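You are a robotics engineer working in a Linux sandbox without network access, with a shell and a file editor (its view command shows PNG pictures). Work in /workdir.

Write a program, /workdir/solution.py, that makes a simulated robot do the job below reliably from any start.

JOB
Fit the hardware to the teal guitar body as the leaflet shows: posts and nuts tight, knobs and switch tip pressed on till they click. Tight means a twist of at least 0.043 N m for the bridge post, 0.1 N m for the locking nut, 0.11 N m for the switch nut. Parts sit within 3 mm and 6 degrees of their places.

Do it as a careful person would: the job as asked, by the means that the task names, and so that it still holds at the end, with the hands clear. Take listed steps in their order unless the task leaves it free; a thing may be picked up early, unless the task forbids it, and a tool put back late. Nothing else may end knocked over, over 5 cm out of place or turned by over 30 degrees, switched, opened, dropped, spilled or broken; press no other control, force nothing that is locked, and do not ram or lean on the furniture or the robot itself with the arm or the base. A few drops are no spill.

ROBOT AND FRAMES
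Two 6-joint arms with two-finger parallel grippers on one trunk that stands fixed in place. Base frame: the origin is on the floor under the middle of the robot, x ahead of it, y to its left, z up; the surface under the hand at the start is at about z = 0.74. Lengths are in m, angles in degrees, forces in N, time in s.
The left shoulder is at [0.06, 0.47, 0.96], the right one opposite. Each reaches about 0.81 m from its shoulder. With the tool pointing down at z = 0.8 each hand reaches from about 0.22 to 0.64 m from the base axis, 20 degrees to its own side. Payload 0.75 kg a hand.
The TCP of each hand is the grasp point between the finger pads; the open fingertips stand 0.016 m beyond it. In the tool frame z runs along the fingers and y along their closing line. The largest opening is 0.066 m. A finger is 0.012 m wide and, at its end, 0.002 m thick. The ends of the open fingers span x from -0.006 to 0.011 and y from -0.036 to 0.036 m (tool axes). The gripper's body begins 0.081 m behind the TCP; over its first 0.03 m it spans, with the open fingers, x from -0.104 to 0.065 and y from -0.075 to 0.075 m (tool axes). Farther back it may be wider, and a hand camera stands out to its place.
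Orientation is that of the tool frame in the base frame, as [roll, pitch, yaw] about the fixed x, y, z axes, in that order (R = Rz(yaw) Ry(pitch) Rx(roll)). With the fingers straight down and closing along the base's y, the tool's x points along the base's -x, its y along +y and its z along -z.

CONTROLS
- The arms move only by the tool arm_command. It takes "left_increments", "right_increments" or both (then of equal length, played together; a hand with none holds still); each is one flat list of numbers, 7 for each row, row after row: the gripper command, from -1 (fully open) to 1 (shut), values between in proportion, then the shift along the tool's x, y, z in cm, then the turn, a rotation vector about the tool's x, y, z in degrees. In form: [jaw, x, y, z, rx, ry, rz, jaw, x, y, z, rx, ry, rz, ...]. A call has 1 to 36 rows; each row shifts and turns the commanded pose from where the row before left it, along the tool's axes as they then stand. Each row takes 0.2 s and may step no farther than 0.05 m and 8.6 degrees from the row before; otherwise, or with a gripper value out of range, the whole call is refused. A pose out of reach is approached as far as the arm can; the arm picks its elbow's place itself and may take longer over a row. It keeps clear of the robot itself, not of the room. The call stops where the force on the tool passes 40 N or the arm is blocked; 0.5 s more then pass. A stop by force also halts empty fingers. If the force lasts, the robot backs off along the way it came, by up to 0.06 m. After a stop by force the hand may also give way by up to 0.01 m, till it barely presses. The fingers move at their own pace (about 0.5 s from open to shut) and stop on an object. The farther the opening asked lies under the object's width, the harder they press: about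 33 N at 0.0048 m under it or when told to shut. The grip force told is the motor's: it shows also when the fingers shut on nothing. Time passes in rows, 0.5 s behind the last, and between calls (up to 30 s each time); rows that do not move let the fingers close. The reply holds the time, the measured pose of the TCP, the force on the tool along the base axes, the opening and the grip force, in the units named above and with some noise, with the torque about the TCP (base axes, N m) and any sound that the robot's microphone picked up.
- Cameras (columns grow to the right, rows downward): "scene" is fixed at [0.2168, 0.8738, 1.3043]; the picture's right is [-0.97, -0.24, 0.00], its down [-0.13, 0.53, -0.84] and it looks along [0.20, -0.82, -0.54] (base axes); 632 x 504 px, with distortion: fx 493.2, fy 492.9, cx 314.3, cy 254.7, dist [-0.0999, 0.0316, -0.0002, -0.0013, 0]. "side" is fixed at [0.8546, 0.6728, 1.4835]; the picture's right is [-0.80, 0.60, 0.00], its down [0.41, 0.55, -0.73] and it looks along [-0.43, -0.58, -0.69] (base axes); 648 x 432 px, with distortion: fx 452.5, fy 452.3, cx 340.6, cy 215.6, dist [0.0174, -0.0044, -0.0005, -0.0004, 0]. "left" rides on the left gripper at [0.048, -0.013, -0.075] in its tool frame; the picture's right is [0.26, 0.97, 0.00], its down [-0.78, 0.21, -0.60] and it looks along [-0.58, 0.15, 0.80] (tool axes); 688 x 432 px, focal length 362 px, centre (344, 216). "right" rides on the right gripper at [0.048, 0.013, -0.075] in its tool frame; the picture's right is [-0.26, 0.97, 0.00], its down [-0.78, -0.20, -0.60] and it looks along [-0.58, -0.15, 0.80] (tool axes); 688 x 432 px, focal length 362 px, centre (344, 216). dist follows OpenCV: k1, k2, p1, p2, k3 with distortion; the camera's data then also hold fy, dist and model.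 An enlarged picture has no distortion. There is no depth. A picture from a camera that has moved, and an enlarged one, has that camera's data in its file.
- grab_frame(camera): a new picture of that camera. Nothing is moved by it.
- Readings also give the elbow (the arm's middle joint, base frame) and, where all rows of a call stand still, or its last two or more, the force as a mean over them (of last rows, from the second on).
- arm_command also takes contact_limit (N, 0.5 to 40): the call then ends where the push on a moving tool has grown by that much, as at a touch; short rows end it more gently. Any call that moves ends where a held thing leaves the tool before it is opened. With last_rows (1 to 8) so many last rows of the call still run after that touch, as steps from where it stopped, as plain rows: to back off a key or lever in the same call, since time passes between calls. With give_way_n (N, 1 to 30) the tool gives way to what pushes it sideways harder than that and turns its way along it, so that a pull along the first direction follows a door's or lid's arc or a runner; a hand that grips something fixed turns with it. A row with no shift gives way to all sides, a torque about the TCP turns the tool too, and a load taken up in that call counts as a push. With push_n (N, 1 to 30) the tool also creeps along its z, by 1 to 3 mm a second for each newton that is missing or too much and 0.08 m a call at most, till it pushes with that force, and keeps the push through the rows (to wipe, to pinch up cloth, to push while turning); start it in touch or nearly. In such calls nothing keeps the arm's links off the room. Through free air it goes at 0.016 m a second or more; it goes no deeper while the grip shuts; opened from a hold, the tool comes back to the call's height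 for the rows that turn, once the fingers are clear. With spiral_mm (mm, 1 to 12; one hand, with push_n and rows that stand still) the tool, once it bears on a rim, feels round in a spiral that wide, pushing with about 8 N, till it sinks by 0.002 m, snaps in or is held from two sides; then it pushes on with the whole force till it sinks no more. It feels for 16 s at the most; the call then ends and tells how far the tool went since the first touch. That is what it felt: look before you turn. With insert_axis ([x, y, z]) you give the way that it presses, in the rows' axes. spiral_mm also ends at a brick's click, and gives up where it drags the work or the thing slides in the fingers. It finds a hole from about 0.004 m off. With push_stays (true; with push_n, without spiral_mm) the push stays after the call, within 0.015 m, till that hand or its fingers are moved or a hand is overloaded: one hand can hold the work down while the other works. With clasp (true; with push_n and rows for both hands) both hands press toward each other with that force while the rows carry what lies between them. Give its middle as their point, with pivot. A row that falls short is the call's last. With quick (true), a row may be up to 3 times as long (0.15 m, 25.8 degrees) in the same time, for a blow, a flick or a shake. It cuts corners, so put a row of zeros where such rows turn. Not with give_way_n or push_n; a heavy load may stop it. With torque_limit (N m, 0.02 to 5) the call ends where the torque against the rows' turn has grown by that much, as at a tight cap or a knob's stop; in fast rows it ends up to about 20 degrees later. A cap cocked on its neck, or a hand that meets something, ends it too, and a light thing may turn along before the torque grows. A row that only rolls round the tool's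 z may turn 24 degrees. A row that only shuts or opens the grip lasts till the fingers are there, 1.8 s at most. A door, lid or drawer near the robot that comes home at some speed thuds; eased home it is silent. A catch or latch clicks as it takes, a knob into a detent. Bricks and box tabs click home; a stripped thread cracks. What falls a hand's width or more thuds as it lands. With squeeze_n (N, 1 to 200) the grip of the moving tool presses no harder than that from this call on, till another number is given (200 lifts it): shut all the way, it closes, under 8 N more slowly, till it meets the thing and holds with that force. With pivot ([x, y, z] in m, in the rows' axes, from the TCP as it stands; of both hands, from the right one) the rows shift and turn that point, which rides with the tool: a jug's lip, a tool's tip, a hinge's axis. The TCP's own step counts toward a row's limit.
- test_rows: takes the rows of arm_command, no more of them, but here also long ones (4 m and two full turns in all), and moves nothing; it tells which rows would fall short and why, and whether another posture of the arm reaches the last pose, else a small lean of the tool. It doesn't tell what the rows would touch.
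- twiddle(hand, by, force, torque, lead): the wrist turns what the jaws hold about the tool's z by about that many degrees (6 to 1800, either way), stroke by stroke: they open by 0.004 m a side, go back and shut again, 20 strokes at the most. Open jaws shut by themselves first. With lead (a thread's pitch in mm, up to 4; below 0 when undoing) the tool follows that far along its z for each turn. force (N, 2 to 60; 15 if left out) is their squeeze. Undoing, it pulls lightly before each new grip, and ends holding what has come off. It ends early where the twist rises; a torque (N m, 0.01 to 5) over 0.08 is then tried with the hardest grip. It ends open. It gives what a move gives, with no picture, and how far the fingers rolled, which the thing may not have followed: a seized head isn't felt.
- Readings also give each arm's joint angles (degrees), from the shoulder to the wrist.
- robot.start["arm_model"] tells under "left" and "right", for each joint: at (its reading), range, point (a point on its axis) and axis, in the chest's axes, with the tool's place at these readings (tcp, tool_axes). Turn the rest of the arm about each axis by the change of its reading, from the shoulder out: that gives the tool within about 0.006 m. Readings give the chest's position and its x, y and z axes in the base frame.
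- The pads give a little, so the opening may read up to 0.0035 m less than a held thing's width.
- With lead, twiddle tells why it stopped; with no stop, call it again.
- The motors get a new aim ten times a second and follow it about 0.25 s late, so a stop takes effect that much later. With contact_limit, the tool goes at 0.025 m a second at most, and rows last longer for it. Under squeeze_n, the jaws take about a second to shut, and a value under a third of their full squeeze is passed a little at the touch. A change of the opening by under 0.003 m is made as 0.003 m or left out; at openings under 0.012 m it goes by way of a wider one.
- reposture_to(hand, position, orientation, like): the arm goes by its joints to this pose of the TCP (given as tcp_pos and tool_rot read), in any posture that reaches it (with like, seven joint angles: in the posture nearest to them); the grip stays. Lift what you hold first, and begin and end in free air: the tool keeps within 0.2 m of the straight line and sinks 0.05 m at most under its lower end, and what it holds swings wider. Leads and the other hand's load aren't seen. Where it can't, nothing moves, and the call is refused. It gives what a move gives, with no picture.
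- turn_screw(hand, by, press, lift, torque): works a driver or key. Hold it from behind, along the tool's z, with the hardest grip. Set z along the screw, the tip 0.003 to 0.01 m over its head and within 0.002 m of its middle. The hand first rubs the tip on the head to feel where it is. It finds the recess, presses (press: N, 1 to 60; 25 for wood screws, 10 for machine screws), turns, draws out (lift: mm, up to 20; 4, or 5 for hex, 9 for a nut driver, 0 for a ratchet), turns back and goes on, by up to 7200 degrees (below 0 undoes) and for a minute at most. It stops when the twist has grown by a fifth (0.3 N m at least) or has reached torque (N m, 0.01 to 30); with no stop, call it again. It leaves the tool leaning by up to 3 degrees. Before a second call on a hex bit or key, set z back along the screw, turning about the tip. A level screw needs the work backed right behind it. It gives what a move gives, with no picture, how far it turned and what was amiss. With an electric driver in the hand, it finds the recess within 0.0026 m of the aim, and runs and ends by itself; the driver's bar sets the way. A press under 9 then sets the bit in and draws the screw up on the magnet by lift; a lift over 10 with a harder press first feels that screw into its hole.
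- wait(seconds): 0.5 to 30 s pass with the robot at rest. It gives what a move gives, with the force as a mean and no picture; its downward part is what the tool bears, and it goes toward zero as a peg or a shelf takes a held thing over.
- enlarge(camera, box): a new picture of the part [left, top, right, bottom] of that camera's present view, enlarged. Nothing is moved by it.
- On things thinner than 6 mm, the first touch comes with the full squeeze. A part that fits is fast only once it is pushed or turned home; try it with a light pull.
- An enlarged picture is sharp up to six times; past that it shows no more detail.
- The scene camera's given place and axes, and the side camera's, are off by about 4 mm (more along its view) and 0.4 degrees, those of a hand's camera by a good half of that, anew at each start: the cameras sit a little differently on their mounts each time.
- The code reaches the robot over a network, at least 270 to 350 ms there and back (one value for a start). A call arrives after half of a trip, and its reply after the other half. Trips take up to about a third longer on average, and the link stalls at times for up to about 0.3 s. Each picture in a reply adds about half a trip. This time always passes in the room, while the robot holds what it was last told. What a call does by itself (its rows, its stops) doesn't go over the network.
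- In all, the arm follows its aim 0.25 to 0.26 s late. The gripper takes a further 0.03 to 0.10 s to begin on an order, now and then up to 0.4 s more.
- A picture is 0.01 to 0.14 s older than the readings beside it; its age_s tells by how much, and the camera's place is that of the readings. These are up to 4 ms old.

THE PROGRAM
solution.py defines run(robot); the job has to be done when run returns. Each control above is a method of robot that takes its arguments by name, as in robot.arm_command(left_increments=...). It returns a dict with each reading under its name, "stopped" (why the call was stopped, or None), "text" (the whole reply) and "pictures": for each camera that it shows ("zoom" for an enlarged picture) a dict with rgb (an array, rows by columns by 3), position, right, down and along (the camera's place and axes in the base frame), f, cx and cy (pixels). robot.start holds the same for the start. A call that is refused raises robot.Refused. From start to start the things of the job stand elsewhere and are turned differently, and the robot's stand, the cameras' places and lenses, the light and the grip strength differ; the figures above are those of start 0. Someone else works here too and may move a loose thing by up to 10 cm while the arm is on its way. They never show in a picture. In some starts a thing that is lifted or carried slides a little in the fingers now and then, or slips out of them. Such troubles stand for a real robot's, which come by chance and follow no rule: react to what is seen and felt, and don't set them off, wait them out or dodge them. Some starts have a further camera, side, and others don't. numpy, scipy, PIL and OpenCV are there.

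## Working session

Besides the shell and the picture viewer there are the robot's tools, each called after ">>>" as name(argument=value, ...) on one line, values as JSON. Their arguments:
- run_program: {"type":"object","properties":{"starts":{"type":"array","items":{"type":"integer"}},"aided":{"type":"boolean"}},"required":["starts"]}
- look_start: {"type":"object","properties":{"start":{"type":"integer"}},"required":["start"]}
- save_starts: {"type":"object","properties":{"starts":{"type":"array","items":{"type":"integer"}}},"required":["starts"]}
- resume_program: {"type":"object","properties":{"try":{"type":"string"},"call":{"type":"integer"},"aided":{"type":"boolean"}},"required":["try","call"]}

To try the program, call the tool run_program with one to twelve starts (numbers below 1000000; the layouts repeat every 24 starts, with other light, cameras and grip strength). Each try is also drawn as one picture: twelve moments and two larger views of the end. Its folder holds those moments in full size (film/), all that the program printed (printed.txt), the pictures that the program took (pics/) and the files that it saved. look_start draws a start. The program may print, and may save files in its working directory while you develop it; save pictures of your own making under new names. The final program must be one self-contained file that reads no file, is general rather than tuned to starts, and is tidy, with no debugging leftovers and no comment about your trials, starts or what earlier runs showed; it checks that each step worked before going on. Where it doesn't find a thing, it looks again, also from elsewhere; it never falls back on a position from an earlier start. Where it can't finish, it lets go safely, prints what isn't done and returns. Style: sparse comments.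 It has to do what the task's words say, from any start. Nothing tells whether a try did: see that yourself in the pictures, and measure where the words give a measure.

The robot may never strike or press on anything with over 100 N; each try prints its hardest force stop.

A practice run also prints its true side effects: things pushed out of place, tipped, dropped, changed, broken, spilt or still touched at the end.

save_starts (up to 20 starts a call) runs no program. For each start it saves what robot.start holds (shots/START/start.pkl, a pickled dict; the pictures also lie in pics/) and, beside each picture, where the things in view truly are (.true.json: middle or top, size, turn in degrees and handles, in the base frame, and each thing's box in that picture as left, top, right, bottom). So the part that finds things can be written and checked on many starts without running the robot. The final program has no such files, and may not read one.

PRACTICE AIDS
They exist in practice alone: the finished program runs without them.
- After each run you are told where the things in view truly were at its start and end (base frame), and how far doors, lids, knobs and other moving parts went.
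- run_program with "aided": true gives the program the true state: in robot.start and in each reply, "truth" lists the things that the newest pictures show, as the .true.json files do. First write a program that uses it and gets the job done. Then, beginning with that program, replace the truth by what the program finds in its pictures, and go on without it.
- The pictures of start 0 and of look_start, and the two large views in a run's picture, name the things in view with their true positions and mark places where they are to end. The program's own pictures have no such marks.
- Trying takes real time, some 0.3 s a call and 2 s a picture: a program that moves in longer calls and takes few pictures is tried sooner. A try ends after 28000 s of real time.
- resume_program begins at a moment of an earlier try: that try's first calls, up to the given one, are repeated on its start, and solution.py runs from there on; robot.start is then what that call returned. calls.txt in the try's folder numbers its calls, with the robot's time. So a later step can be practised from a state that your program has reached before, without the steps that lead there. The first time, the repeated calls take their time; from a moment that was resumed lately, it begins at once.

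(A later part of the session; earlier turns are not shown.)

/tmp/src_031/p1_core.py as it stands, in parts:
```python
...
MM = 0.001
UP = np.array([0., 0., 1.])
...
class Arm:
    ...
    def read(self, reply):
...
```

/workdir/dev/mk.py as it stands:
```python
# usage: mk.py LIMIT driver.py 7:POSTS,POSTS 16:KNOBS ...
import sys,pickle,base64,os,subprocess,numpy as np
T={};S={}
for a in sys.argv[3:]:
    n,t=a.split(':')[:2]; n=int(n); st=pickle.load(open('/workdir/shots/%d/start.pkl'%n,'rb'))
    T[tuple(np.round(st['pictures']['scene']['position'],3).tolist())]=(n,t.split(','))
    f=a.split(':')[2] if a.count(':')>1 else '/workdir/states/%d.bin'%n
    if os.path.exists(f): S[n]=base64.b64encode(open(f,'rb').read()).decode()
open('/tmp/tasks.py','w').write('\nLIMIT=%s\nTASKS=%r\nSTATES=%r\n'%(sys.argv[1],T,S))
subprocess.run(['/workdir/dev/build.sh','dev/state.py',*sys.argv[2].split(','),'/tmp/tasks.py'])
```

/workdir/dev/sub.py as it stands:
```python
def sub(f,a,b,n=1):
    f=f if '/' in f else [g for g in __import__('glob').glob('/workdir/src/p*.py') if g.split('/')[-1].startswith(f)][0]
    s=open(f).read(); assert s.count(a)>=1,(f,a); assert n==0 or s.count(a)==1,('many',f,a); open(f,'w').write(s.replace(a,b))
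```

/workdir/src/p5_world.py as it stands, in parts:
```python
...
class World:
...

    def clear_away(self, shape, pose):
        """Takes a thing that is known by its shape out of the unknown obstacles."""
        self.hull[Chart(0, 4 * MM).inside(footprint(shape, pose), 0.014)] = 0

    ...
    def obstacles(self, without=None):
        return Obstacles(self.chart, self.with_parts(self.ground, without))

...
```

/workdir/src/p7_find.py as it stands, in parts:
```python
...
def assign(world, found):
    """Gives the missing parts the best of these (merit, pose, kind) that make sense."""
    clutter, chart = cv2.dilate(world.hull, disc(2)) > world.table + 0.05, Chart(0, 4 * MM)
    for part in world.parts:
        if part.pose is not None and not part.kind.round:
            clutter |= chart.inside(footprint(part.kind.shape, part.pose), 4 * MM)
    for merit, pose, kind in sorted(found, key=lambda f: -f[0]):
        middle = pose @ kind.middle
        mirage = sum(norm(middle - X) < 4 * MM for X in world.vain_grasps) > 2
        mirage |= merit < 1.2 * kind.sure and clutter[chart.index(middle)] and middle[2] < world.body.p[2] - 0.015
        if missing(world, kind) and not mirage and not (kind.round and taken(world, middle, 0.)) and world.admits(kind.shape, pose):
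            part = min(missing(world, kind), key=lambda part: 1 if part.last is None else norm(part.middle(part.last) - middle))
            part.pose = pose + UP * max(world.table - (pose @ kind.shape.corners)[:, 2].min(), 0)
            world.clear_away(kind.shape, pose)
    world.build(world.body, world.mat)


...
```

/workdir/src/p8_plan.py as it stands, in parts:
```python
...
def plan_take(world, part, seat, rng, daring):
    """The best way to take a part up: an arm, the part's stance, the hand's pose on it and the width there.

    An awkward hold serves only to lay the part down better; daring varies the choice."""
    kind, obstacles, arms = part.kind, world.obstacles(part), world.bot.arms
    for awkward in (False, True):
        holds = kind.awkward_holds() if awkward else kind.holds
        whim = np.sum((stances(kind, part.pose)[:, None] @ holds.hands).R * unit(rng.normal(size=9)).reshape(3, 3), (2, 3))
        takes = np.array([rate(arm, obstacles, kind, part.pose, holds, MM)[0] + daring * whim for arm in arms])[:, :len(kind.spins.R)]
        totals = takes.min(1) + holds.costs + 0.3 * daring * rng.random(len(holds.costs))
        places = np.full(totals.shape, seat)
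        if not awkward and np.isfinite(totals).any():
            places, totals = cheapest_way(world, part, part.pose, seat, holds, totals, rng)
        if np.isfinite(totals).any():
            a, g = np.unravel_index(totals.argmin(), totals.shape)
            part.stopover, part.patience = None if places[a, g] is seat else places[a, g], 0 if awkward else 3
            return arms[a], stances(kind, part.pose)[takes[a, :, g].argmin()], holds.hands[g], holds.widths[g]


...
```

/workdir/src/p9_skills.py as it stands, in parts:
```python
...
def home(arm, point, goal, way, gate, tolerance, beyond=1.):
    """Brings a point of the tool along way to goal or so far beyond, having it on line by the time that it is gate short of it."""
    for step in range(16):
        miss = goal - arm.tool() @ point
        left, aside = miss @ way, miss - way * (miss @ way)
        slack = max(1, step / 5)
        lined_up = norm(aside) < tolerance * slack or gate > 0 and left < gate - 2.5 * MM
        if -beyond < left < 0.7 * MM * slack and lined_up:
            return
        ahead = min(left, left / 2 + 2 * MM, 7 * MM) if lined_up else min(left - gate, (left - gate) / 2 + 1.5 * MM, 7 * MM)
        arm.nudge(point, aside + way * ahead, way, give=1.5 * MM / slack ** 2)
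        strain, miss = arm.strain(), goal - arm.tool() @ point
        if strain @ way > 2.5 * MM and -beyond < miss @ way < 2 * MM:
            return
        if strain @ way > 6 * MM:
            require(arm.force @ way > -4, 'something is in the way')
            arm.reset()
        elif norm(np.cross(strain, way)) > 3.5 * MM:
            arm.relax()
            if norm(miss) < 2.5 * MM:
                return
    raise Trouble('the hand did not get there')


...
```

```bash
cd /workdir && ls runs | sed 's/_start/ /' | awk '$1>="028"{a[$1]=a[$1]" "$2} END{for(k in a) print k,a[k]}' | sort; for s in 28 31 33 34 40 41 42 43 61 63 69 71; do echo "== $s: $(grep RESULT runs/031_start$s/out.txt | sed -E 's/.*RESULT //' | awk '{printf "%s:%s%s ", substr($1,1,5), ($2=="ok"?"":"FAIL"), $3}')"; grep -E "^\[[0-9]+ [0-9]+s\]   (pick|set_down|screw|lay_down|search) TROUBLE|>> " runs/031_start$s/out.txt | grep -v "heard\|no way" | cut -c1-150 | head -14; done; cat dev/lg.sh
```

```text
028  1 10 12 17 18 19 20
029  24 25 26 27 29 30 32 36 44
030  16 35 37 38 39 4 44 45 46 47 7 9
031  28 31 33 34 40 41 42 43 61 63 69 71
032  101 102 106 111 112 115 117 119 96 97 98 99
== 28: POSTS:305 POSTS:FAIL616 SPACE:52 SPACE:46 TAILP:58 NUTS:276 NUTS:330 PICKU:51 PICKU:44 RINGS:76 RINGS:49 GUARD:42 WASHE:89 SWITC:325 KNOBS:58 KNOBS:45 KNOBS:50 KNOBS:154 TIPS:145 
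[984 1977s]   screw TROUBLE the hand did not get there
== 31: POSTS:418 POSTS:361 SPACE:53 SPACE:45 TAILP:96 NUTS:218 NUTS:258 BRIDG:90 PICKU:52 PICKU:56 RINGS:57 RINGS:47 GUARD:50 WASHE:123 SWITC:406 KNOBS:57 KNOBS:50 KNOBS:53 KNOBS:88 TIPS:102 
[412 745s]   pick TROUBLE the bridge post is not where it was
== 33: POSTS:268 POSTS:220 SPACE:51 SPACE:46 TAILP:96 NUTS:217 NUTS:218 BRIDG:105 PICKU:110 PICKU:44 RINGS:147 RINGS:52 GUARD:51 WASHE:272 SWITC:447 KNOBS:46 KNOBS:41 KNOBS:45 KNOBS:53 TIPS:129 
== 34: POSTS:372 POSTS:545 SPACE:46 SPACE:46 TAILP:94 NUTS:229 NUTS:378 BRIDG:92 PICKU:48 PICKU:47 RINGS:54 RINGS:91 GUARD:104 WASHE:97 SWITC:409 KNOBS:49 KNOBS:51 KNOBS:48 KNOBS:44 TIPS:129 
[329 584s]   screw TROUBLE the hand did not get there
[1024 1981s]   screw TROUBLE the hand did not get there
== 40: POSTS:338 POSTS:285 SPACE:45 SPACE:45 TAILP:FAIL1020 BRIDG:252 PICKU:59 PICKU:53 RINGS:68 RINGS:58 GUARD:48 WASHE:93 SWITC:507 KNOBS:53 KNOBS:54 KNOBS:54 KNOBS:48 TIPS:134 
[702 1339s]   search TROUBLE the tailpiece is nowhere to be seen
[780 1470s]   search TROUBLE the tailpiece is nowhere to be seen
[856 1610s]   search TROUBLE the tailpiece is nowhere to be seen
[932 1747s]   search TROUBLE the tailpiece is nowhere to be seen
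[1008 1883s]   search TROUBLE the tailpiece is nowhere to be seen
[1084 2024s]   search TROUBLE the tailpiece is nowhere to be seen
[1160 2162s]   search TROUBLE the tailpiece is nowhere to be seen
[1198 2265s]    >> arm_command stopped in row 5 (right hand): the held thing left the tool; the commanded pose is now the measured one
[1199 2266s]   pick TROUBLE the arm was stopped
[1242 2367s]   set_down TROUBLE the bridge has shifted in the fingers
[1727 3237s]   screw TROUBLE the hand did not get there
== 41: POSTS:287 POSTS:261 SPACE:46 SPACE:46 TAILP:247 NUTS:229 NUTS:232 BRIDG:97 PICKU:81 PICKU:62 RINGS:105 RINGS:47 GUARD:51 WASHE:FAIL241 KNOBS:50 KNOBS:51 KNOBS:45 KNOBS:42 
[544 1080s]   pick TROUBLE the tailpiece is not where it was
== 42: POSTS:474 POSTS:274 SPACE:52 SPACE:42 TAILP:55 NUTS:379 NUTS:335 BRIDG:48 PICKU:46 PICKU:44 RINGS:93 RINGS:102 GUARD:124 WASHE:89 SWITC:341 KNOBS:47 KNOBS:45 KNOBS:44 KNOBS:52 TIPS:96 
[345 583s]   screw TROUBLE the hand did not get there
[1047 1896s]    >> arm_command stopped in row 2 (left hand): the held thing left the tool; the commanded pose is now the measured one
[1048 1897s]   screw TROUBLE the hand was stopped
== 43: POSTS:339 POSTS:276 SPACE:59 SPACE:529 TAILP:96 NUTS:299 NUTS:316 BRIDG:95 PICKU:60 PICKU:56 RINGS:54 RINGS:150 GUARD:50 WASHE:FAIL268 KNOBS:46 KNOBS:49 KNOBS:52 KNOBS:56 
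[547 1046s]   pick TROUBLE the spacer is not where it was
[1104 2175s]   screw TROUBLE the hand did not get there
== 61: POSTS:301 POSTS:352 SPACE:65 SPACE:53 TAILP:95 NUTS:223 NUTS:222 BRIDG:82 PICKU:51 PICKU:46 RINGS:60 RINGS:50 GUARD:51 WASHE:205 SWITC:418 KNOBS:56 KNOBS:41 KNOBS:45 KNOBS:58 TIPS:232 
[358 639s]   pick TROUBLE the bridge post is not where it was
[1130 2103s]    >> arm_command stopped in row 3 (right hand): the held thing left the tool; the commanded pose is now the measured one
[1131 2104s]   set_down TROUBLE the hand was stopped
== 63: POSTS:421 POSTS:314 SPACE:53 SPACE:146 TAILP:65 NUTS:323 NUTS:FAIL1004 BRIDG:47 PICKU:43 PICKU:39 RINGS:56 RINGS:43 GUARD:45 WASHE:92 SWITC:301 KNOBS:47 KNOBS:47 KNOBS:45 KNOBS:48 TIPS:128 
[682 1283s]   pick TROUBLE the spacer is not where it was
[1327 2656s]   pick TROUBLE the locking nut is not where it was
== 69: POSTS:354 POSTS:283 SPACE:46 SPACE:46 TAILP:FAIL1002 BRIDG:43 PICKU:58 PICKU:45 RINGS:47 RINGS:45 GUARD:38 WASHE:91 SWITC:306 KNOBS:45 KNOBS:45 KNOBS:48 KNOBS:44 TIPS:91 
[394 699s]   pick TROUBLE the bridge post is not where it was
[661 1185s]   search TROUBLE the tailpiece is nowhere to be seen
[737 1316s]   search TROUBLE the tailpiece is nowhere to be seen
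[813 1447s]   search TROUBLE the tailpiece is nowhere to be seen
[889 1577s]   search TROUBLE the tailpiece is nowhere to be seen
[965 1703s]   search TROUBLE the tailpiece is nowhere to be seen
[1041 1833s]   search TROUBLE the tailpiece is nowhere to be seen
[1117 1966s]   search TROUBLE the tailpiece is nowhere to be seen
== 71: POSTS:275 POSTS:229 SPACE:50 SPACE:47 TAILP:202 NUTS:227 NUTS:FAIL1003 BRIDG:96 PICKU:86 PICKU:49 RINGS:94 RINGS:56 GUARD:68 WASHE:413 SWITC:463 KNOBS:52 KNOBS:42 KNOBS:52 KNOBS:53 TIPS:105 
[578 1103s]   pick TROUBLE the tailpiece is not where it was
[897 1761s]   search TROUBLE the locking nut is nowhere to be seen
[1044 2013s]   search TROUBLE the locking nut is nowhere to be seen
[1197 2293s]   search TROUBLE the locking nut is nowhere to be seen
[1547 2908s]   set_down TROUBLE the finger guard has shifted in the fingers
[1734 3220s]    >> arm_command stopped in row 19 (right hand): the held thing left the tool; the commanded pose is now the measured one
[1735 3221s]   set_down TROUBLE the arm was stopped on its way
#!/bin/bash
# lg.sh RUN from to  (call numbers)
awk -v a=$2 -v b=$3 '{n=substr($1,2)+0} n>=a && n<=b' /workdir/runs/$1/out.txt | grep -v "${4:-stops so far: [0-9]*$\|nudge\|revolve\|travel\|let_go\| sink\| put \| pick \|set_down\|set_yaw}" | sed 's/ turn \[[^]]*\] F/ F/; s/ lead \[.*//; s/  */ /g; s/tilt /t/g; s/yaw /y/g' | cut -c1-200
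```

```bash
cd /workdir && dev/lg.sh 031_start34 308 330 "travel" | tail -32; echo; dev/lg.sh 031_start42 326 346 travel | tail -22; echo;  dev/lg.sh 031_start28 966 985 travel | tail -22
```

```text
[308 550s] nudge [0.42 0.34 2.37] got [ 0.3 0.09 -0.03] strain [1.75 1.97 0.01] F [ 1.3 -2.5 1. ]
[309 551s] nudge [0.12 0.25 2.4 ] got [ 0.03 -0.09 0.01] strain [0. 0. 0.] F [ 0.7 -0.6 1.6]
[310 553s] nudge [0.08 0.34 2.39] got [ 2.28 -1.56 8.54] strain [-0.04 0.7 -2.14] F [-6.1 5.1 0.4]
[311 554s] nudge [-2.2 1.89 -4.58] got [-2.36 0.91 -3.43] strain [-0.52 0.47 -1.29] F [ 3.7 -4.5 0.7]
[312 555s] nudge [ 0.16 0.98 -2.72] got [-0.85 1.48 -4.44] strain [0.54 0.5 0.01] F [ 5.3 -5. -0.4]
[313 557s] nudge [ 1.01 -0.5 1.72] got [ 3.33 -2.88 7.38] strain [ 0.07 1.39 -3.74] F [-5.7 5.4 0. ]
[314 558s] nudge [-2.32 2.38 -4.33] got [-3.47 3.5 -7.14] strain [ 0.05 -0.06 0.01] F [ 6.3 -5.1 -0.8]
[315 559s] nudge [ 1.16 -1.12 1.48] got [ 2.14 -1.95 4.42] strain [ 0.18 0.82 -2.39] F [-4.6 4.2 0.4]
[316 561s] nudge [-0.99 0.83 -2.94] got [-1.08 0.74 -2.56] strain [-0.2 0.18 -0.5 ] F [ 4.2 -4.5 -1. ]
[316 561s] home 20s miss [ 0.09 0.09 -0.38]
[318 566s] revolve 8..100 lag [-0.5 -1.81 -0.31 0.57 -0.17 -0.69] tq 0.060 [-4.5 3.3 0.5] open 14.3 sq 33 at [-0.48 -1.13 9.09]
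[319 567s] revolve 107..120 lag [-0.5 -1.67 -0.62 0.44 0.08 -0.7 ] tq 0.070 [-7.2 3.5 0.4] open 14.3 sq 33 at [-0.81 -1.17 9.01]
[322 575s] nudge [-2.32 2.6 -7. ] got [ -4.58 5.16 -14.73] strain [0. 0. 0.] F [ 5.9 -6.2 -1. ]
[323 576s] nudge [ 2.26 -2.56 1.97] got [ 1.33 -1.49 0.01] strain [-0.01 0.01 -0.05] F [ 2.4 -3. 1.9]
[324 578s] nudge [ 0.94 -1.07 1.95] got [ 0.35 -0.3 0.09] strain [-0. 0. -0.03] F [ 2.7 -3.2 0.1]
[324 578s] nudge [ 0.59 -0.76 1.86] got [0. 0. 0.] strain [-0. 0. -0.03] F [ 2.7 -3.2 0.1]
[324 578s] nudge [ 0.59 -0.76 1.86] got [0. 0. 0.] strain [-0. 0. -0.03] F [ 2.7 -3.2 0.1]
[324 578s] nudge [ 0.59 -0.76 1.86] got [0. 0. 0.] strain [-0. 0. -0.03] F [ 2.7 -3.2 0.1]
[324 578s] nudge [ 0.59 -0.76 1.86] got [0. 0. 0.] strain [-0. 0. -0.03] F [ 2.7 -3.2 0.1]
[324 578s] nudge [ 0.59 -0.76 1.86] got [0. 0. 0.] strain [-0. 0. -0.03] F [ 2.7 -3.2 0.1]
[324 578s] nudge [ 0.59 -0.76 1.86] got [0. 0. 0.] strain [-0. 0. -0.03] F [ 2.7 -3.2 0.1]
[324 578s] nudge [ 0.59 -0.76 1.86] got [0. 0. 0.] strain [-0. 0. -0.03] F [ 2.7 -3.2 0.1]
[324 578s] nudge [ 0.59 -0.76 1.86] got [0. 0. 0.] strain [-0. 0. -0.03] F [ 2.7 -3.2 0.1]
[324 578s] nudge [ 0.59 -0.76 1.86] got [0. 0. 0.] strain [-0. 0. -0.03] F [ 2.7 -3.2 0.1]
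[325 579s] nudge [ 0.59 -0.76 1.86] got [ 2.16 -1.43 9.63] strain [-1.1 1.56 -6.86] F [-5. 4.1 0.3]
[327 582s] nudge [-2.42 1.92 -6.62] got [-2.2 1.91 -6.72] strain [-0.48 -0.19 -0.28] F [ 5.5 -4.4 -0.1]
[328 583s] nudge [-0.22 0.01 -2.52] got [-1.23 0.9 -4.28] strain [0.38 0.32 0.14] F [ 4.6 -5.9 0.1]
[329 584s] nudge [ 1.01 -0.89 1.76] got [ 1.25 -0.57 1.76] strain [ 0.33 -0.05 0.56] F [-2.2 3.3 -0.6]
[329 584s] home TROUBLE the hand did not get there
[329 584s] screw TROUBLE the hand did not get there

[327 557s] revolve 8..90 lag [ 0.39 -0.66 -1.42 -0.06 0.37 0.01] tq 0.030 [-0.7 -2.5 0.8] open 14.5 sq 26 at [ 2.51 -1.28 10.9 ]
[330 563s] nudge [ 0.03 -0.4 -4.87] got [ 1.18 -0.12 -1.11] strain [-0.58 -0.31 -2.9 ] F [-5.3 -2.5 0.3]
[331 565s] nudge [-1.15 -0.28 -4.32] got [-2.15 -1.75 -7.58] strain [-0.47 -0.27 -0.12] F [7.7 5.8 1. ]
[332 566s] nudge [1. 1.47 2.94] got [0.19 0.05 2.07] strain [-0.31 1.28 1.59] F [-4.7 -4. 0.3]
[333 567s] nudge [0.81 1.42 0.88] got [1.09 2.03 3.32] strain [0.47 0.53 0.17] F [-2.3 -2.8 0.2]
[334 569s] nudge [-0.28 -0.61 -2.44] got [-0.03 0.67 0.05] strain [ 0.39 -0.91 -2.45] F [-2.2 -1.4 0. ]
[335 570s] nudge [-0.25 -1.28 -2.49] got [ 1.27 -1.4 -0.28] strain [-0.92 -0.62 -4.99] F [-3.5 -3.1 0.6]
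[336 571s] nudge [-1.52 0.13 -2.21] got [-0.05 -0.15 1.79] strain [-0.44 1.5 0.17] F [-7.7 -6.6 0.4]
[337 572s] nudge [-1.47 0.27 -4. ] got [-0.13 0.14 -2.2 ] strain [ 0.45 0.47 -0.23] F [-6.7 -4.5 1.2]
[338 574s] nudge [-1.34 0.13 -1.8 ] got [0.11 0.01 0.02] strain [-0.24 0.23 -1.74] F [-4.9 -3. 0.9]
[339 575s] nudge [-1.45 0.12 -1.81] got [-1.25 -1.14 -4.09] strain [-0.87 1.26 0.05] F [ 7.4 5.1 -0.8]
[340 576s] nudge [-0.21 1.26 2.28] got [-1.35 1.07 -0.11] strain [0.84 1.22 2.91] F [-4.1 -4.1 -0.5]
[341 578s] nudge [1.14 0.19 2.39] got [1.28 0.81 4.62] strain [-0.02 0.69 -0.83] F [-7.2 -5.8 0.7]
[342 579s] nudge [-0.14 -0.62 -2.23] got [0.81 1.07 1.06] strain [ 0.6 -0.13 -0.41] F [-8. -4.6 0.9]
[343 580s] nudge [-0.95 -1.69 -3.29] got [ 0.01 -0.24 -1.28] strain [-0.5 -1.4 -2.92] F [3.4 3.2 0.6]
[344 581s] nudge [-0.96 -1.45 -2.01] got [-1.73 -1.56 -3.7 ] strain [ 0.3 -1.06 0.26] F [7.1 5.4 0. ]
[345 583s] nudge [0.77 0.11 1.69] got [-0.45 -0.72 -1.28] strain [0.29 0.22 1.55] F [ 2.7 2.6 -1.3]
[345 583s] home TROUBLE the hand did not get there
[345 583s] screw TROUBLE the hand did not get there

[966 1952s] nudge [ 2.69 -0.93 2.3 ] got [ 0.35 0.2 -0.01] strain [ 1.73 0.89 -0.03] F [-3.7 -3.1 1.7]
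[967 1953s] nudge [ 2.34 -1.14 2.31] got [ 0.18 -0.03 -0.18] strain [ 3.09 0.51 -0.05] F [-8. 2.5 5.8]
[968 1954s] nudge [ 2.16 -1.11 2.49] got [ 0.45 -0.03 -0.15] strain [ 3.43 1.1 -0.04] F [-8.4 1.8 13.2]
[970 1957s] nudge [ 1.81 -1.05 2.63] got [ 0.41 -0.43 0.24] strain [ 0.55 -0.08 0.35] F [-13. 10.7 3.7]
[971 1958s] nudge [ 1.4 -0.62 2.39] got [ 0.01 -0.04 -0.07] strain [1.37 0.23 0.77] F [-14.4 9.9 2.7]
[972 1959s] nudge [ 1.39 -0.58 2.46] got [ 0.37 -0.47 0.18] strain [1.67 1.16 0.17] F [-13.5 8.8 0.9]
[973 1961s] nudge [ 1.02 -0.1 2.28] got [ 0.01 0.25 -0.29] strain [2.29 1.4 0.68] F [-14.1 8.2 -0.1]
[974 1962s] nudge [ 1. -0.35 2.57] got [11.67 -0.55 6.34] strain [-1.2 -0.04 -0.03] F [-6.1 3.2 -0.3]
[975 1964s] nudge [-10.66 0.2 -3.39] got [-2.3 4.07 -2.69] strain [-6.86 -2.45 -0.32] F [ 5.6 -5.9 1.3]
[977 1967s] nudge [-10.32 -4.35 -1.71] got [-1.21 -0.45 -0.85] strain [-7.13 -4.31 -0.55] F [ 4.7 -4.6 1.3]
[979 1970s] nudge [-9.88 -3.78 -1.18] got [-2.94 0.42 -0.45] strain [-5.6 -3.65 -0.4 ] F [ 4.9 -4.2 2.6]
[981 1972s] nudge [-7.28 -3.84 -0.73] got [-5.83 -6.49 1.55] strain [-1.87 -0.26 -0.9 ] F [-2.6 4.2 -0.8]
[982 1974s] nudge [-1.45 2.66 -2.29] got [-4.05 2.15 -5.68] strain [-1.54 -0.81 0.34] F [ 4.2 -5.4 1. ]
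[983 1975s] nudge [2.6 0.51 3.39] got [0.68 3.19 0.14] strain [-0.87 -0.01 0.66] F [ 2.4 -5.8 -0.4]
[984 1977s] nudge [ 1.92 -2.68 3.25] got [9.61 0.53 9.08] strain [-1.59 0.37 -3.77] F [-3.4 3.5 0.8]
[984 1977s] home TROUBLE the hand did not get there
[984 1977s] screw TROUBLE the hand did not get there
```

```bash
cd /workdir && python - <<'EOF'
exec(open('/workdir/dev/sub.py').read())
sub('p9',"if -beyond < left < 0.7 * MM * slack and lined_up:","if -beyond < left / slack < 0.7 * MM and lined_up:")
EOF
grep -n "===== WASH\|RESULT WASH" runs/031_start33/out.txt runs/031_start71/out.txt; dev/lg.sh 031_start43 545 805 "stops so far\|nudge\|revolve\|travel\|let_go\| sink\| put \|set_yaw\|bear\|assign 0\|home" | cut -c1-170 | head -50
```

```text
runs/031_start33/out.txt:982:[1068 1952s] ===== WASHERS
runs/031_start33/out.txt:1182:[1231 2224s] RESULT WASHERS ok 272
runs/031_start71/out.txt:1040:[1565 2936s] ===== WASHERS
runs/031_start71/out.txt:1297:[1788 3349s] RESULT WASHERS ok 413
[547 1046s] spot 0s (P[676.1 203.6 745.4] t88.1 y-87.1, 0.1581) s101 was P[672.5 203. 745.9] t88.1 y-86.5
[547 1046s] pick TROUBLE the spacer is not where it was
[549 1051s] recover 5s 
[557 1076s] inspect 25s () 
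[576 1134s] inspect 30s () 
[580 1147s] inspect 12s () 
[586 1160s] inspect 13s ((7.618, P[683. 203.2 774.1] t112.2 y-90.1, spacer), (7.181, P[682.8 195.9 771.3] t69.1 y90.0, spacer)) 
[586 1160s] assign 2 top [('spacer', 8), ('spacer', 7)] -> []
[599 1189s] examine 29s 
[612 1213s] examine 24s 
[624 1232s] examine 19s 
[636 1249s] examine 16s 
[645 1268s] examine 19s 
[645 1268s] hunt 108s 
[736 1435s] examine 37s 
[750 1462s] examine 28s 
[764 1486s] examine 24s 
[776 1512s] assign 3 top [('spacer', 20), ('spacer', 15)] -> [('spacer', 'P[315.4 94.5 743.3] t2.9 y0.1')]
[776 1512s] examine 26s 
[776 1512s] hunt 114s 
[776 1512s] search 461s 
[776 1512s] plan_take 0s (left, P[315.6 94.7 739.3] t2.9 y14.2, P[ 3.3 0. 19.6] t180.0 y180.0, 0.014) spacer
[779 1520s] spot 0s (P[315.7 95.2 738.9] t2.9 y14.3, 0.6349) s228 was P[315.6 94.7 739.3] t2.9 y14.2
[786 1531s] check_load 0s 0.7795 s229 grip [-0.54 0.21 3.08] axis [-0.04 0. -1. ] q[58. 35. 93. -5. 53. 70.] open 12.5 sq 24
[786 1531s] pick 19s 
[786 1531s] plan_place 0s Place(P[450.5 120.8 787.9] t0.0 y-0.1) 
[789 1536s] aim_by 6s [-0.52 0.28 0.29] s230
[790 1536s] check_load 0s 0.7957 s231 grip [-0.5 0.23 3.14] axis [-0.04 0. -1. ] q[43. 41. 69. -2. 68. -6.] open 12.5 sq 24
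[801 1554s] settle 0s 0.0002233 
[804 1558s] spot 0s (P[449.4 121.5 788.7] t0.0 y-45.0, 0.56) s232 was P[450. 121. 788.2] t0.0 y-45.0
[804 1558s] set_down 27s 
[804 1558s] fit_part 529s 
[804 1558s] RESULT SPACERS ok 529
[804 1558s] ===== TAILPIECES
[804 1558s] plan_take 0s (right, P[ 468.1 -462.2 738.8] t0.0 y8.3, P[ 3.3 0. 18.7] t180.0 y180.0, 0.018) tailpiece
```

```bash
cd /workdir && dev/lg.sh 031_start33 1068 1231 "stops so far\|nudge\|revolve\|travel\|let_go\| sink\| put \|set_yaw\|bear\|assign 0\|home" | cut -c1-150 | head -50;  dev/lg.sh 031_start71 1600 1788 "stops so far\|nudge\|revolve\|travel\|let_go\| sink\| put \|set_yaw\|bear\|assign 0\|home" | cut -c1-150 | head -60
```

```text
[1068 1952s] spot 0s (P[412.4 21. 797.3] t0.0 y-89.7, 0.898) s174 was P[412.2 20.1 797.8] t0.0 y-89.7
[1068 1952s] set_down 24s 
[1068 1952s] fit_part 51s 
[1068 1952s] RESULT GUARDS ok 51
[1068 1952s] ===== WASHERS
[1068 1952s] plan_take 0s (left, P[480.9 365.7 758.5] t0.0 y-15.0, P[ 3.3 0. 16.5] t180.0 y180.0, 0.034) switch washer
[1072 1964s] spot 0s (P[480.8 366.1 758.9] t0.0 y-14.8, 0.7903) s175 was P[480.9 365.7 758.5] t0.0 y-15.0
[1078 1973s] check_load 0s 0.8589 s176 grip [-1.88 0.16 -2.44] axis [ 0.01 -0. -1. ] q[14. 29. 99. 0. 49. 0.] open 31.9 sq 10
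[1078 1973s] pick 21s 
[1078 1973s] plan_place 0s Place(P[332. 8. 740.7] t0.0 y0.0) 
[1080 1981s] aim_by 8s [0. 0. 0.] s176
[1081 1981s] check_load 0s 0.7642 s177 grip [-1.88 0.19 -2.23] axis [ 0.02 0. -1. ] q[62. 49. 70. 1. 59. 33.] open 31.9 sq 10
[1090 1993s] spot 0s (P[331.7 9.6 740. ] t0.0 y-29.9, 0.7461) s178 was P[332. 8. 740.7] t0.0 y-30.0
[1090 1993s] set_down 20s 
[1090 1993s] plan_take 0s (right, P[331.7 9.6 740. ] t0.0 y0.0, P[ 3.3 0. 16.5] t180.0 y180.0, 0.034) switch washer
[1094 2006s] spot 0s (P[331.9 8.6 739.7] t0.0 y0.0, 0.7822) s179 was P[331.7 9.6 740. ] t0.0 y0.0
[1098 2013s] touch_down 1s 
[1101 2017s] check_load 0s 0.7316 s180 grip [ 0.01 -0.24 -0.22] axis [ 0.02 0. -1. ] q[60. 52. 59. 1. 68. 61.] open 32.3 sq 10
[1101 2017s] pick 24s 
[1101 2017s] plan_place 0s Place(P[ 340. -112. 740.7] t0.0 y0.0) 
[1103 2022s] aim_by 5s [0. 0. 0.] s180
[1104 2022s] check_load 0s 0.8091 s181 grip [-0.17 -0.3 -0.32] axis [-0. 0. -1.] q[51. 35. 97. 2. 49. 7.] open 32.2 sq 10
[1117 2040s] spot 0s (P[ 339.7 -111.9 740.1] t0.0 y45.0, 0.8115) s182 was P[ 340. -112. 740.7] t0.0 y45.0
[1117 2040s] set_down 22s 
[1117 2040s] plan_take 0s (right, P[ 339.7 -111.9 740.1] t0.0 y45.0, P[ 3.3 0. 16.5] t180.0 y180.0, 0.034) switch washer
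[1120 2046s] spot 0s (P[ 339.6 -111.9 740.1] t0.0 y44.8, 0.8154) s183 was P[ 339.7 -111.9 740.1] t0.0 y45.0
[1124 2052s] touch_down 1s 
[1127 2057s] check_load 0s 0.8068 s184 grip [-1.29 -0.23 -0.45] axis [-0. 0. -1.] q[52. 35. 93. 1. 51. 8.] open 31.9 sq 9
[1127 2057s] pick 17s 
[1127 2057s] plan_place 0s Place(P[ 340. -112. 740.7] t0.0 y0.0) 
[1129 2060s] aim_by 4s [0. 0. 0.] s184
[1130 2060s] check_load 0s 0.8082 s185 grip [-1.28 -0.22 -0.5 ] axis [-0. 0. -1.] q[52. 35. 98. 1. 47. 7.] open 31.9 sq 10
[1137 2070s] spot 0s (P[ 340.3 -111.5 739.9] t0.0 y44.9, 0.8021) s186 was P[ 340. -112. 740.7] t0.0 y45.0
[1137 2070s] set_down 14s 
[1137 2070s] plan_take 0s (right, P[ 340.3 -111.5 739.9] t0.0 y75.0, P[ 3.3 0. 16.5] t180.0 y180.0, 0.034) switch washer
[1140 2077s] spot 0s (P[ 340.1 -111.5 740.2] t0.0 y74.9, 0.8104) s187 was P[ 340.3 -111.5 739.9] t0.0 y75.0
[1144 2083s] touch_down 1s 
[1147 2088s] check_load 0s 0.8411 s188 grip [-0.29 -0.18 -0.4 ] axis [ 0. -0. -1.] q[ 52. 35. 93. 1. 52. -22.] open 32.5 sq 10
[1147 2088s] pick 17s 
[1147 2088s] plan_place 0s Place(P[ 340. -112. 740.7] t0.0 y0.0) 
[1149 2092s] aim_by 4s [0. 0. 0.] s188
[1150 2092s] check_load 0s 0.8188 s189 grip [ 1.22 -0.21 -0.13] axis [ 0.01 -0. -1. ] q[52. 35. 98. 1. 47. 8.] open 31.9 sq 10
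[1157 2102s] spot 0s (P[ 339.5 -112.2 740.1] t0.0 y45.0, 0.7956) s190 was P[ 340. -112. 740.7] t0.0 y45.0
[1157 2102s] set_down 15s 
[1157 2102s] plan_take 0s (right, P[ 339.5 -112.2 740.1] t0.0 y-45.0, P[ 3.3 0. 16.5] t180.0 y180.0, 0.034) switch washer
[1160 2110s] spot 0s (P[ 340.1 -112.3 740.1] t0.0 y-45.0, 0.8247) s191 was P[ 339.5 -112.2 740.1] t0.0 y-45.0
[1164 2116s] touch_down 1s 
[1167 2120s] check_load 0s 0.7675 s192 grip [-0.04 -0.22 0.01] axis [ 0.02 0. -1. ] q[51. 34. 94. 1. 50. 97.] open 33.2 sq 10
[1167 2120s] pick 18s 
[1167 2120s] plan_place 0s Place(P[ 340. -112. 740.7] t0.0 y0.0) 
[1606 3007s] touch_down 1s 
[1609 3011s] check_load 0s 0.7148 s517 grip [-0.16 0.6 -0.04] axis [ 0.01 -0.01 -1. ] q[59. 48. 67. -2. 64. 43.] open 31.9 sq 10
[1609 3011s] pick 23s 
[1609 3011s] plan_place 0s Place(P[336. 12. 739.9] t0.0 y0.0) 
[1611 3015s] aim_by 4s [0. 0. 0.] s517
[1612 3015s] check_load 0s 0.7482 s518 grip [-0.09 0.56 -0.2 ] axis [ 0.02 -0.01 -1. ] q[61. 49. 70. -1. 61. 44.] open 31.9 sq 10
[1619 3025s] spot 0s (P[336.6 11. 739.1] t0.0 y-15.0, 0.7718) s519 was P[336. 12. 739.9] t0.0 y-15.0
[1619 3025s] set_down 14s 
[1619 3025s] plan_take 0s (left, P[336.6 11. 739.1] t0.0 y-15.0, P[ 3.3 0. 16.5] t180.0 y180.0, 0.034) switch washer
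[1622 3031s] spot 0s (P[336.6 10.9 739.3] t0.0 y-15.0, 0.7644) s520 was P[336.6 11. 739.1] t0.0 y-15.0
[1626 3037s] touch_down 1s 
[1629 3042s] check_load 0s 0.6996 s521 grip [-0.56 0.52 -0.23] axis [ 0.01 -0. -1. ] q[60. 49. 65. -2. 65. 44.] open 31.7 sq 9
[1629 3042s] pick 17s 
[1629 3042s] plan_place 0s Place(P[336. 12. 739.9] t0.0 y0.0) 
[1631 3045s] aim_by 4s [0. 0. 0.] s521
[1632 3045s] check_load 0s 0.7416 s522 grip [-0.56 0.52 -0.3 ] axis [ 0.01 -0. -1. ] q[61. 49. 70. -1. 61. 45.] open 31.7 sq 10
[1639 3056s] spot 0s (P[336.6 11.1 739.3] t0.0 y-14.9, 0.7586) s523 was P[336. 12. 739.9] t0.0 y-15.0
[1639 3056s] set_down 14s 
[1639 3056s] plan_take 0s (left, P[336.6 11.1 739.3] t0.0 y-15.0, P[ 3.3 0. 16.5] t180.0 y180.0, 0.034) switch washer
[1642 3062s] spot 0s (P[336.6 11.2 739.3] t0.0 y-15.2, 0.7608) s524 was P[336.6 11.1 739.3] t0.0 y-15.0
[1646 3068s] touch_down 1s 
[1649 3073s] check_load 0s 0.7138 s525 grip [-0.84 0.54 -0.12] axis [ 0.02 -0.01 -1. ] q[60. 49. 65. -2. 65. 43.] open 31.7 sq 10
[1649 3073s] pick 17s 
[1649 3073s] plan_place 0s Place(P[336. 12. 739.9] t0.0 y0.0) 
[1651 3076s] aim_by 4s [0. 0. 0.] s525
[1652 3076s] check_load 0s 0.7436 s526 grip [-0.79 0.51 -0.29] axis [ 0.02 -0. -1. ] q[61. 48. 70. -1. 61. 44.] open 31.7 sq 10
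[1659 3086s] spot 0s (P[335.9 11.9 739.3] t0.0 y-15.1, 0.7842) s527 was P[336. 12. 739.9] t0.0 y-15.0
[1659 3086s] set_down 14s 
[1659 3086s] plan_take 0s (left, P[335.9 11.9 739.3] t0.0 y0.0, P[ 3.3 0. 16.5] t180.0 y180.0, 0.034) switch washer
[1662 3092s] spot 0s (P[335.7 11.9 739.3] t0.0 y-0.1, 0.7679) s528 was P[335.9 11.9 739.3] t0.0 y0.0
[1666 3098s] touch_down 1s 
[1669 3103s] check_load 0s 0.7439 s529 grip [0.26 0.68 0.04] axis [ 0.01 -0. -1. ] q[59. 49. 66. -2. 65. 58.] open 33.4 sq 10
[1669 3103s] pick 16s 
[1669 3103s] plan_place 0s Place(P[336. 12. 739.9] t0.0 y0.0) 
[1671 3106s] aim_by 4s [0. 0. 0.] s529
[1672 3106s] check_load 0s 0.7536 s530 grip [0.31 0.66 0.07] axis [ 0.02 -0. -1. ] q[61. 48. 70. -2. 61. 45.] open 33.4 sq 9
[1680 3118s] spot 0s (P[337.4 9.7 739.3] t0.0 y-14.9, 0.7343) s531 was P[336. 12. 739.9] t0.0 y-15.0
[1680 3118s] set_down 15s 
[1680 3118s] plan_take 0s (left, P[337.4 9.7 739.3] t0.0 y-15.0, P[ 3.3 0. 16.5] t180.0 y180.0, 0.034) switch washer
[1683 3123s] spot 0s (P[337.4 9.6 739.2] t0.0 y-14.9, 0.7585) s532 was P[337.4 9.7 739.3] t0.0 y-15.0
[1687 3129s] touch_down 1s 
[1690 3134s] check_load 0s 0.7872 s533 grip [-1.38 0.73 -0.04] axis [-0.02 -0. -1. ] q[60. 49. 66. -2. 65. 43.] open 33.2 sq 10
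[1690 3134s] pick 16s 
[1690 3134s] plan_place 0s Place(P[336. 12. 739.9] t0.0 y0.0) 
[1692 3137s] aim_by 3s [0. 0. 0.] s533
[1693 3137s] check_load 0s 0.7639 s534 grip [-1.41 0.76 0.02] axis [-0. -0. -1.] q[62. 48. 72. -3. 59. 45.] open 33.2 sq 9
[1699 3146s] spot 0s (P[336. 11.7 739.2] t0.0 y-15.0, 0.7684) s535 was P[336. 12. 739.9] t0.0 y-15.0
[1699 3146s] set_down 12s 
[1699 3146s] plan_take 0s (right, P[336. 11.7 739.2] t0.0 y-180.0, P[ 3.3 0. 16.5] t180.0 y180.0, 0.034) switch washer
[1703 3160s] spot 0s (P[335.5 12. 739.6] t0.0 y180.0, 0.7481) s536 was P[336. 11.7 739.2] t0.0 y-180.0
[1710 3171s] touch_down 1s 
[1713 3175s] check_load 0s 0.6811 s537 grip [-0.36 -0.39 -0.77] axis [ 0. 0. -1.] q[ 61. 52. 59. -1. 68. -116.] open 32.5 sq 10
[1713 3175s] pick 30s 
[1713 3175s] plan_place 0s Place(P[ 344. -116. 739.9] t0.0 y0.0) 
[1715 3183s] aim_by 8s [0. 0. 0.] s537
[1716 3183s] check_load 0s 0.7994 s538 grip [-0.41 -0.38 -0.7 ] axis [ 0. 0. -1.] q[52. 35. 97. -1. 46. -5.] open 32.3 sq 10
[1723 3193s] spot 0s (P[ 343.1 -116.3 739.6] t0.0 y59.9, 0.727) s539 was P[ 344. -116. 739.9] t0.0 y60.0
[1723 3193s] set_down 18s 
[1723 3193s] plan_take 0s (right, P[ 343.1 -116.3 739.6] t0.0 y-30.0, P[ 6.4 0. 15.1] t157.5 y180.0, 0.034) switch washer
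[1726 3203s] spot 0s (P[ 342.9 -116.5 739.7] t0.0 y-29.8, 0.8299) s540 was P[ 343.1 -116.3 739.6] t0.0 y-30.0
```

```bash
cd /workdir && python - <<'EOF'
exec(open('/workdir/dev/sub.py').read())
sub('p8','''    kind, obstacles, arms = part.kind, world.obstacles(part), world.bot.arms
    for awkward''','''    kind, obstacles, arms = part.kind, world.obstacles(part), world.bot.arms
    part.pose = world.resting(kind.shape, part.pose)
    for awkward''')
sub('p7',"part.pose = pose + UP * max(world.table - (pose @ kind.shape.corners)[:, 2].min(), 0)","part.pose = world.resting(kind.shape, pose)")
sub('p5','''    def clear_away(self''','''    def resting(self, shape, pose):
        """The pose of a thing, raised if it seems to be sunk into what it lies on."""
        X = pose @ shape.corners
        return pose + UP * max(min(map(self.support, X)) - X[:, 2].min(), 0)

    def clear_away(self''')
EOF
python dev/mk.py 99999 dev/x3.py 18:ALL; OMP_NUM_THREADS=1 timeout 500 python dev/dry.py 18; grep "RESULT\|Trace\|Error" /tmp/dry18/out.txt | sed -E 's/.*RESULT //' | tr '\n' ';'; python dev/mk.py 4400 dev/x3.py; rm -rf /tmp/src_033; cp -r src /tmp/src_033
```

```text
2736 solution.py
POSTS ok 314;POSTS ok 261;SPACERS ok 46;SPACERS ok 41;TAILPIECES ok 49;NUTS ok 263;NUTS ok 240;BRIDGES ok 44;PICKUPS ok 41;PICKUPS ok 39;RINGS ok 40;RINGS ok 93;GUARDS ok 83;WASHERS FAILED 707 the switch washer is not fitted;KNOBS ok 36;KNOBS ok 39;KNOBS ok 39;KNOBS ok 41;2736 solution.py
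```

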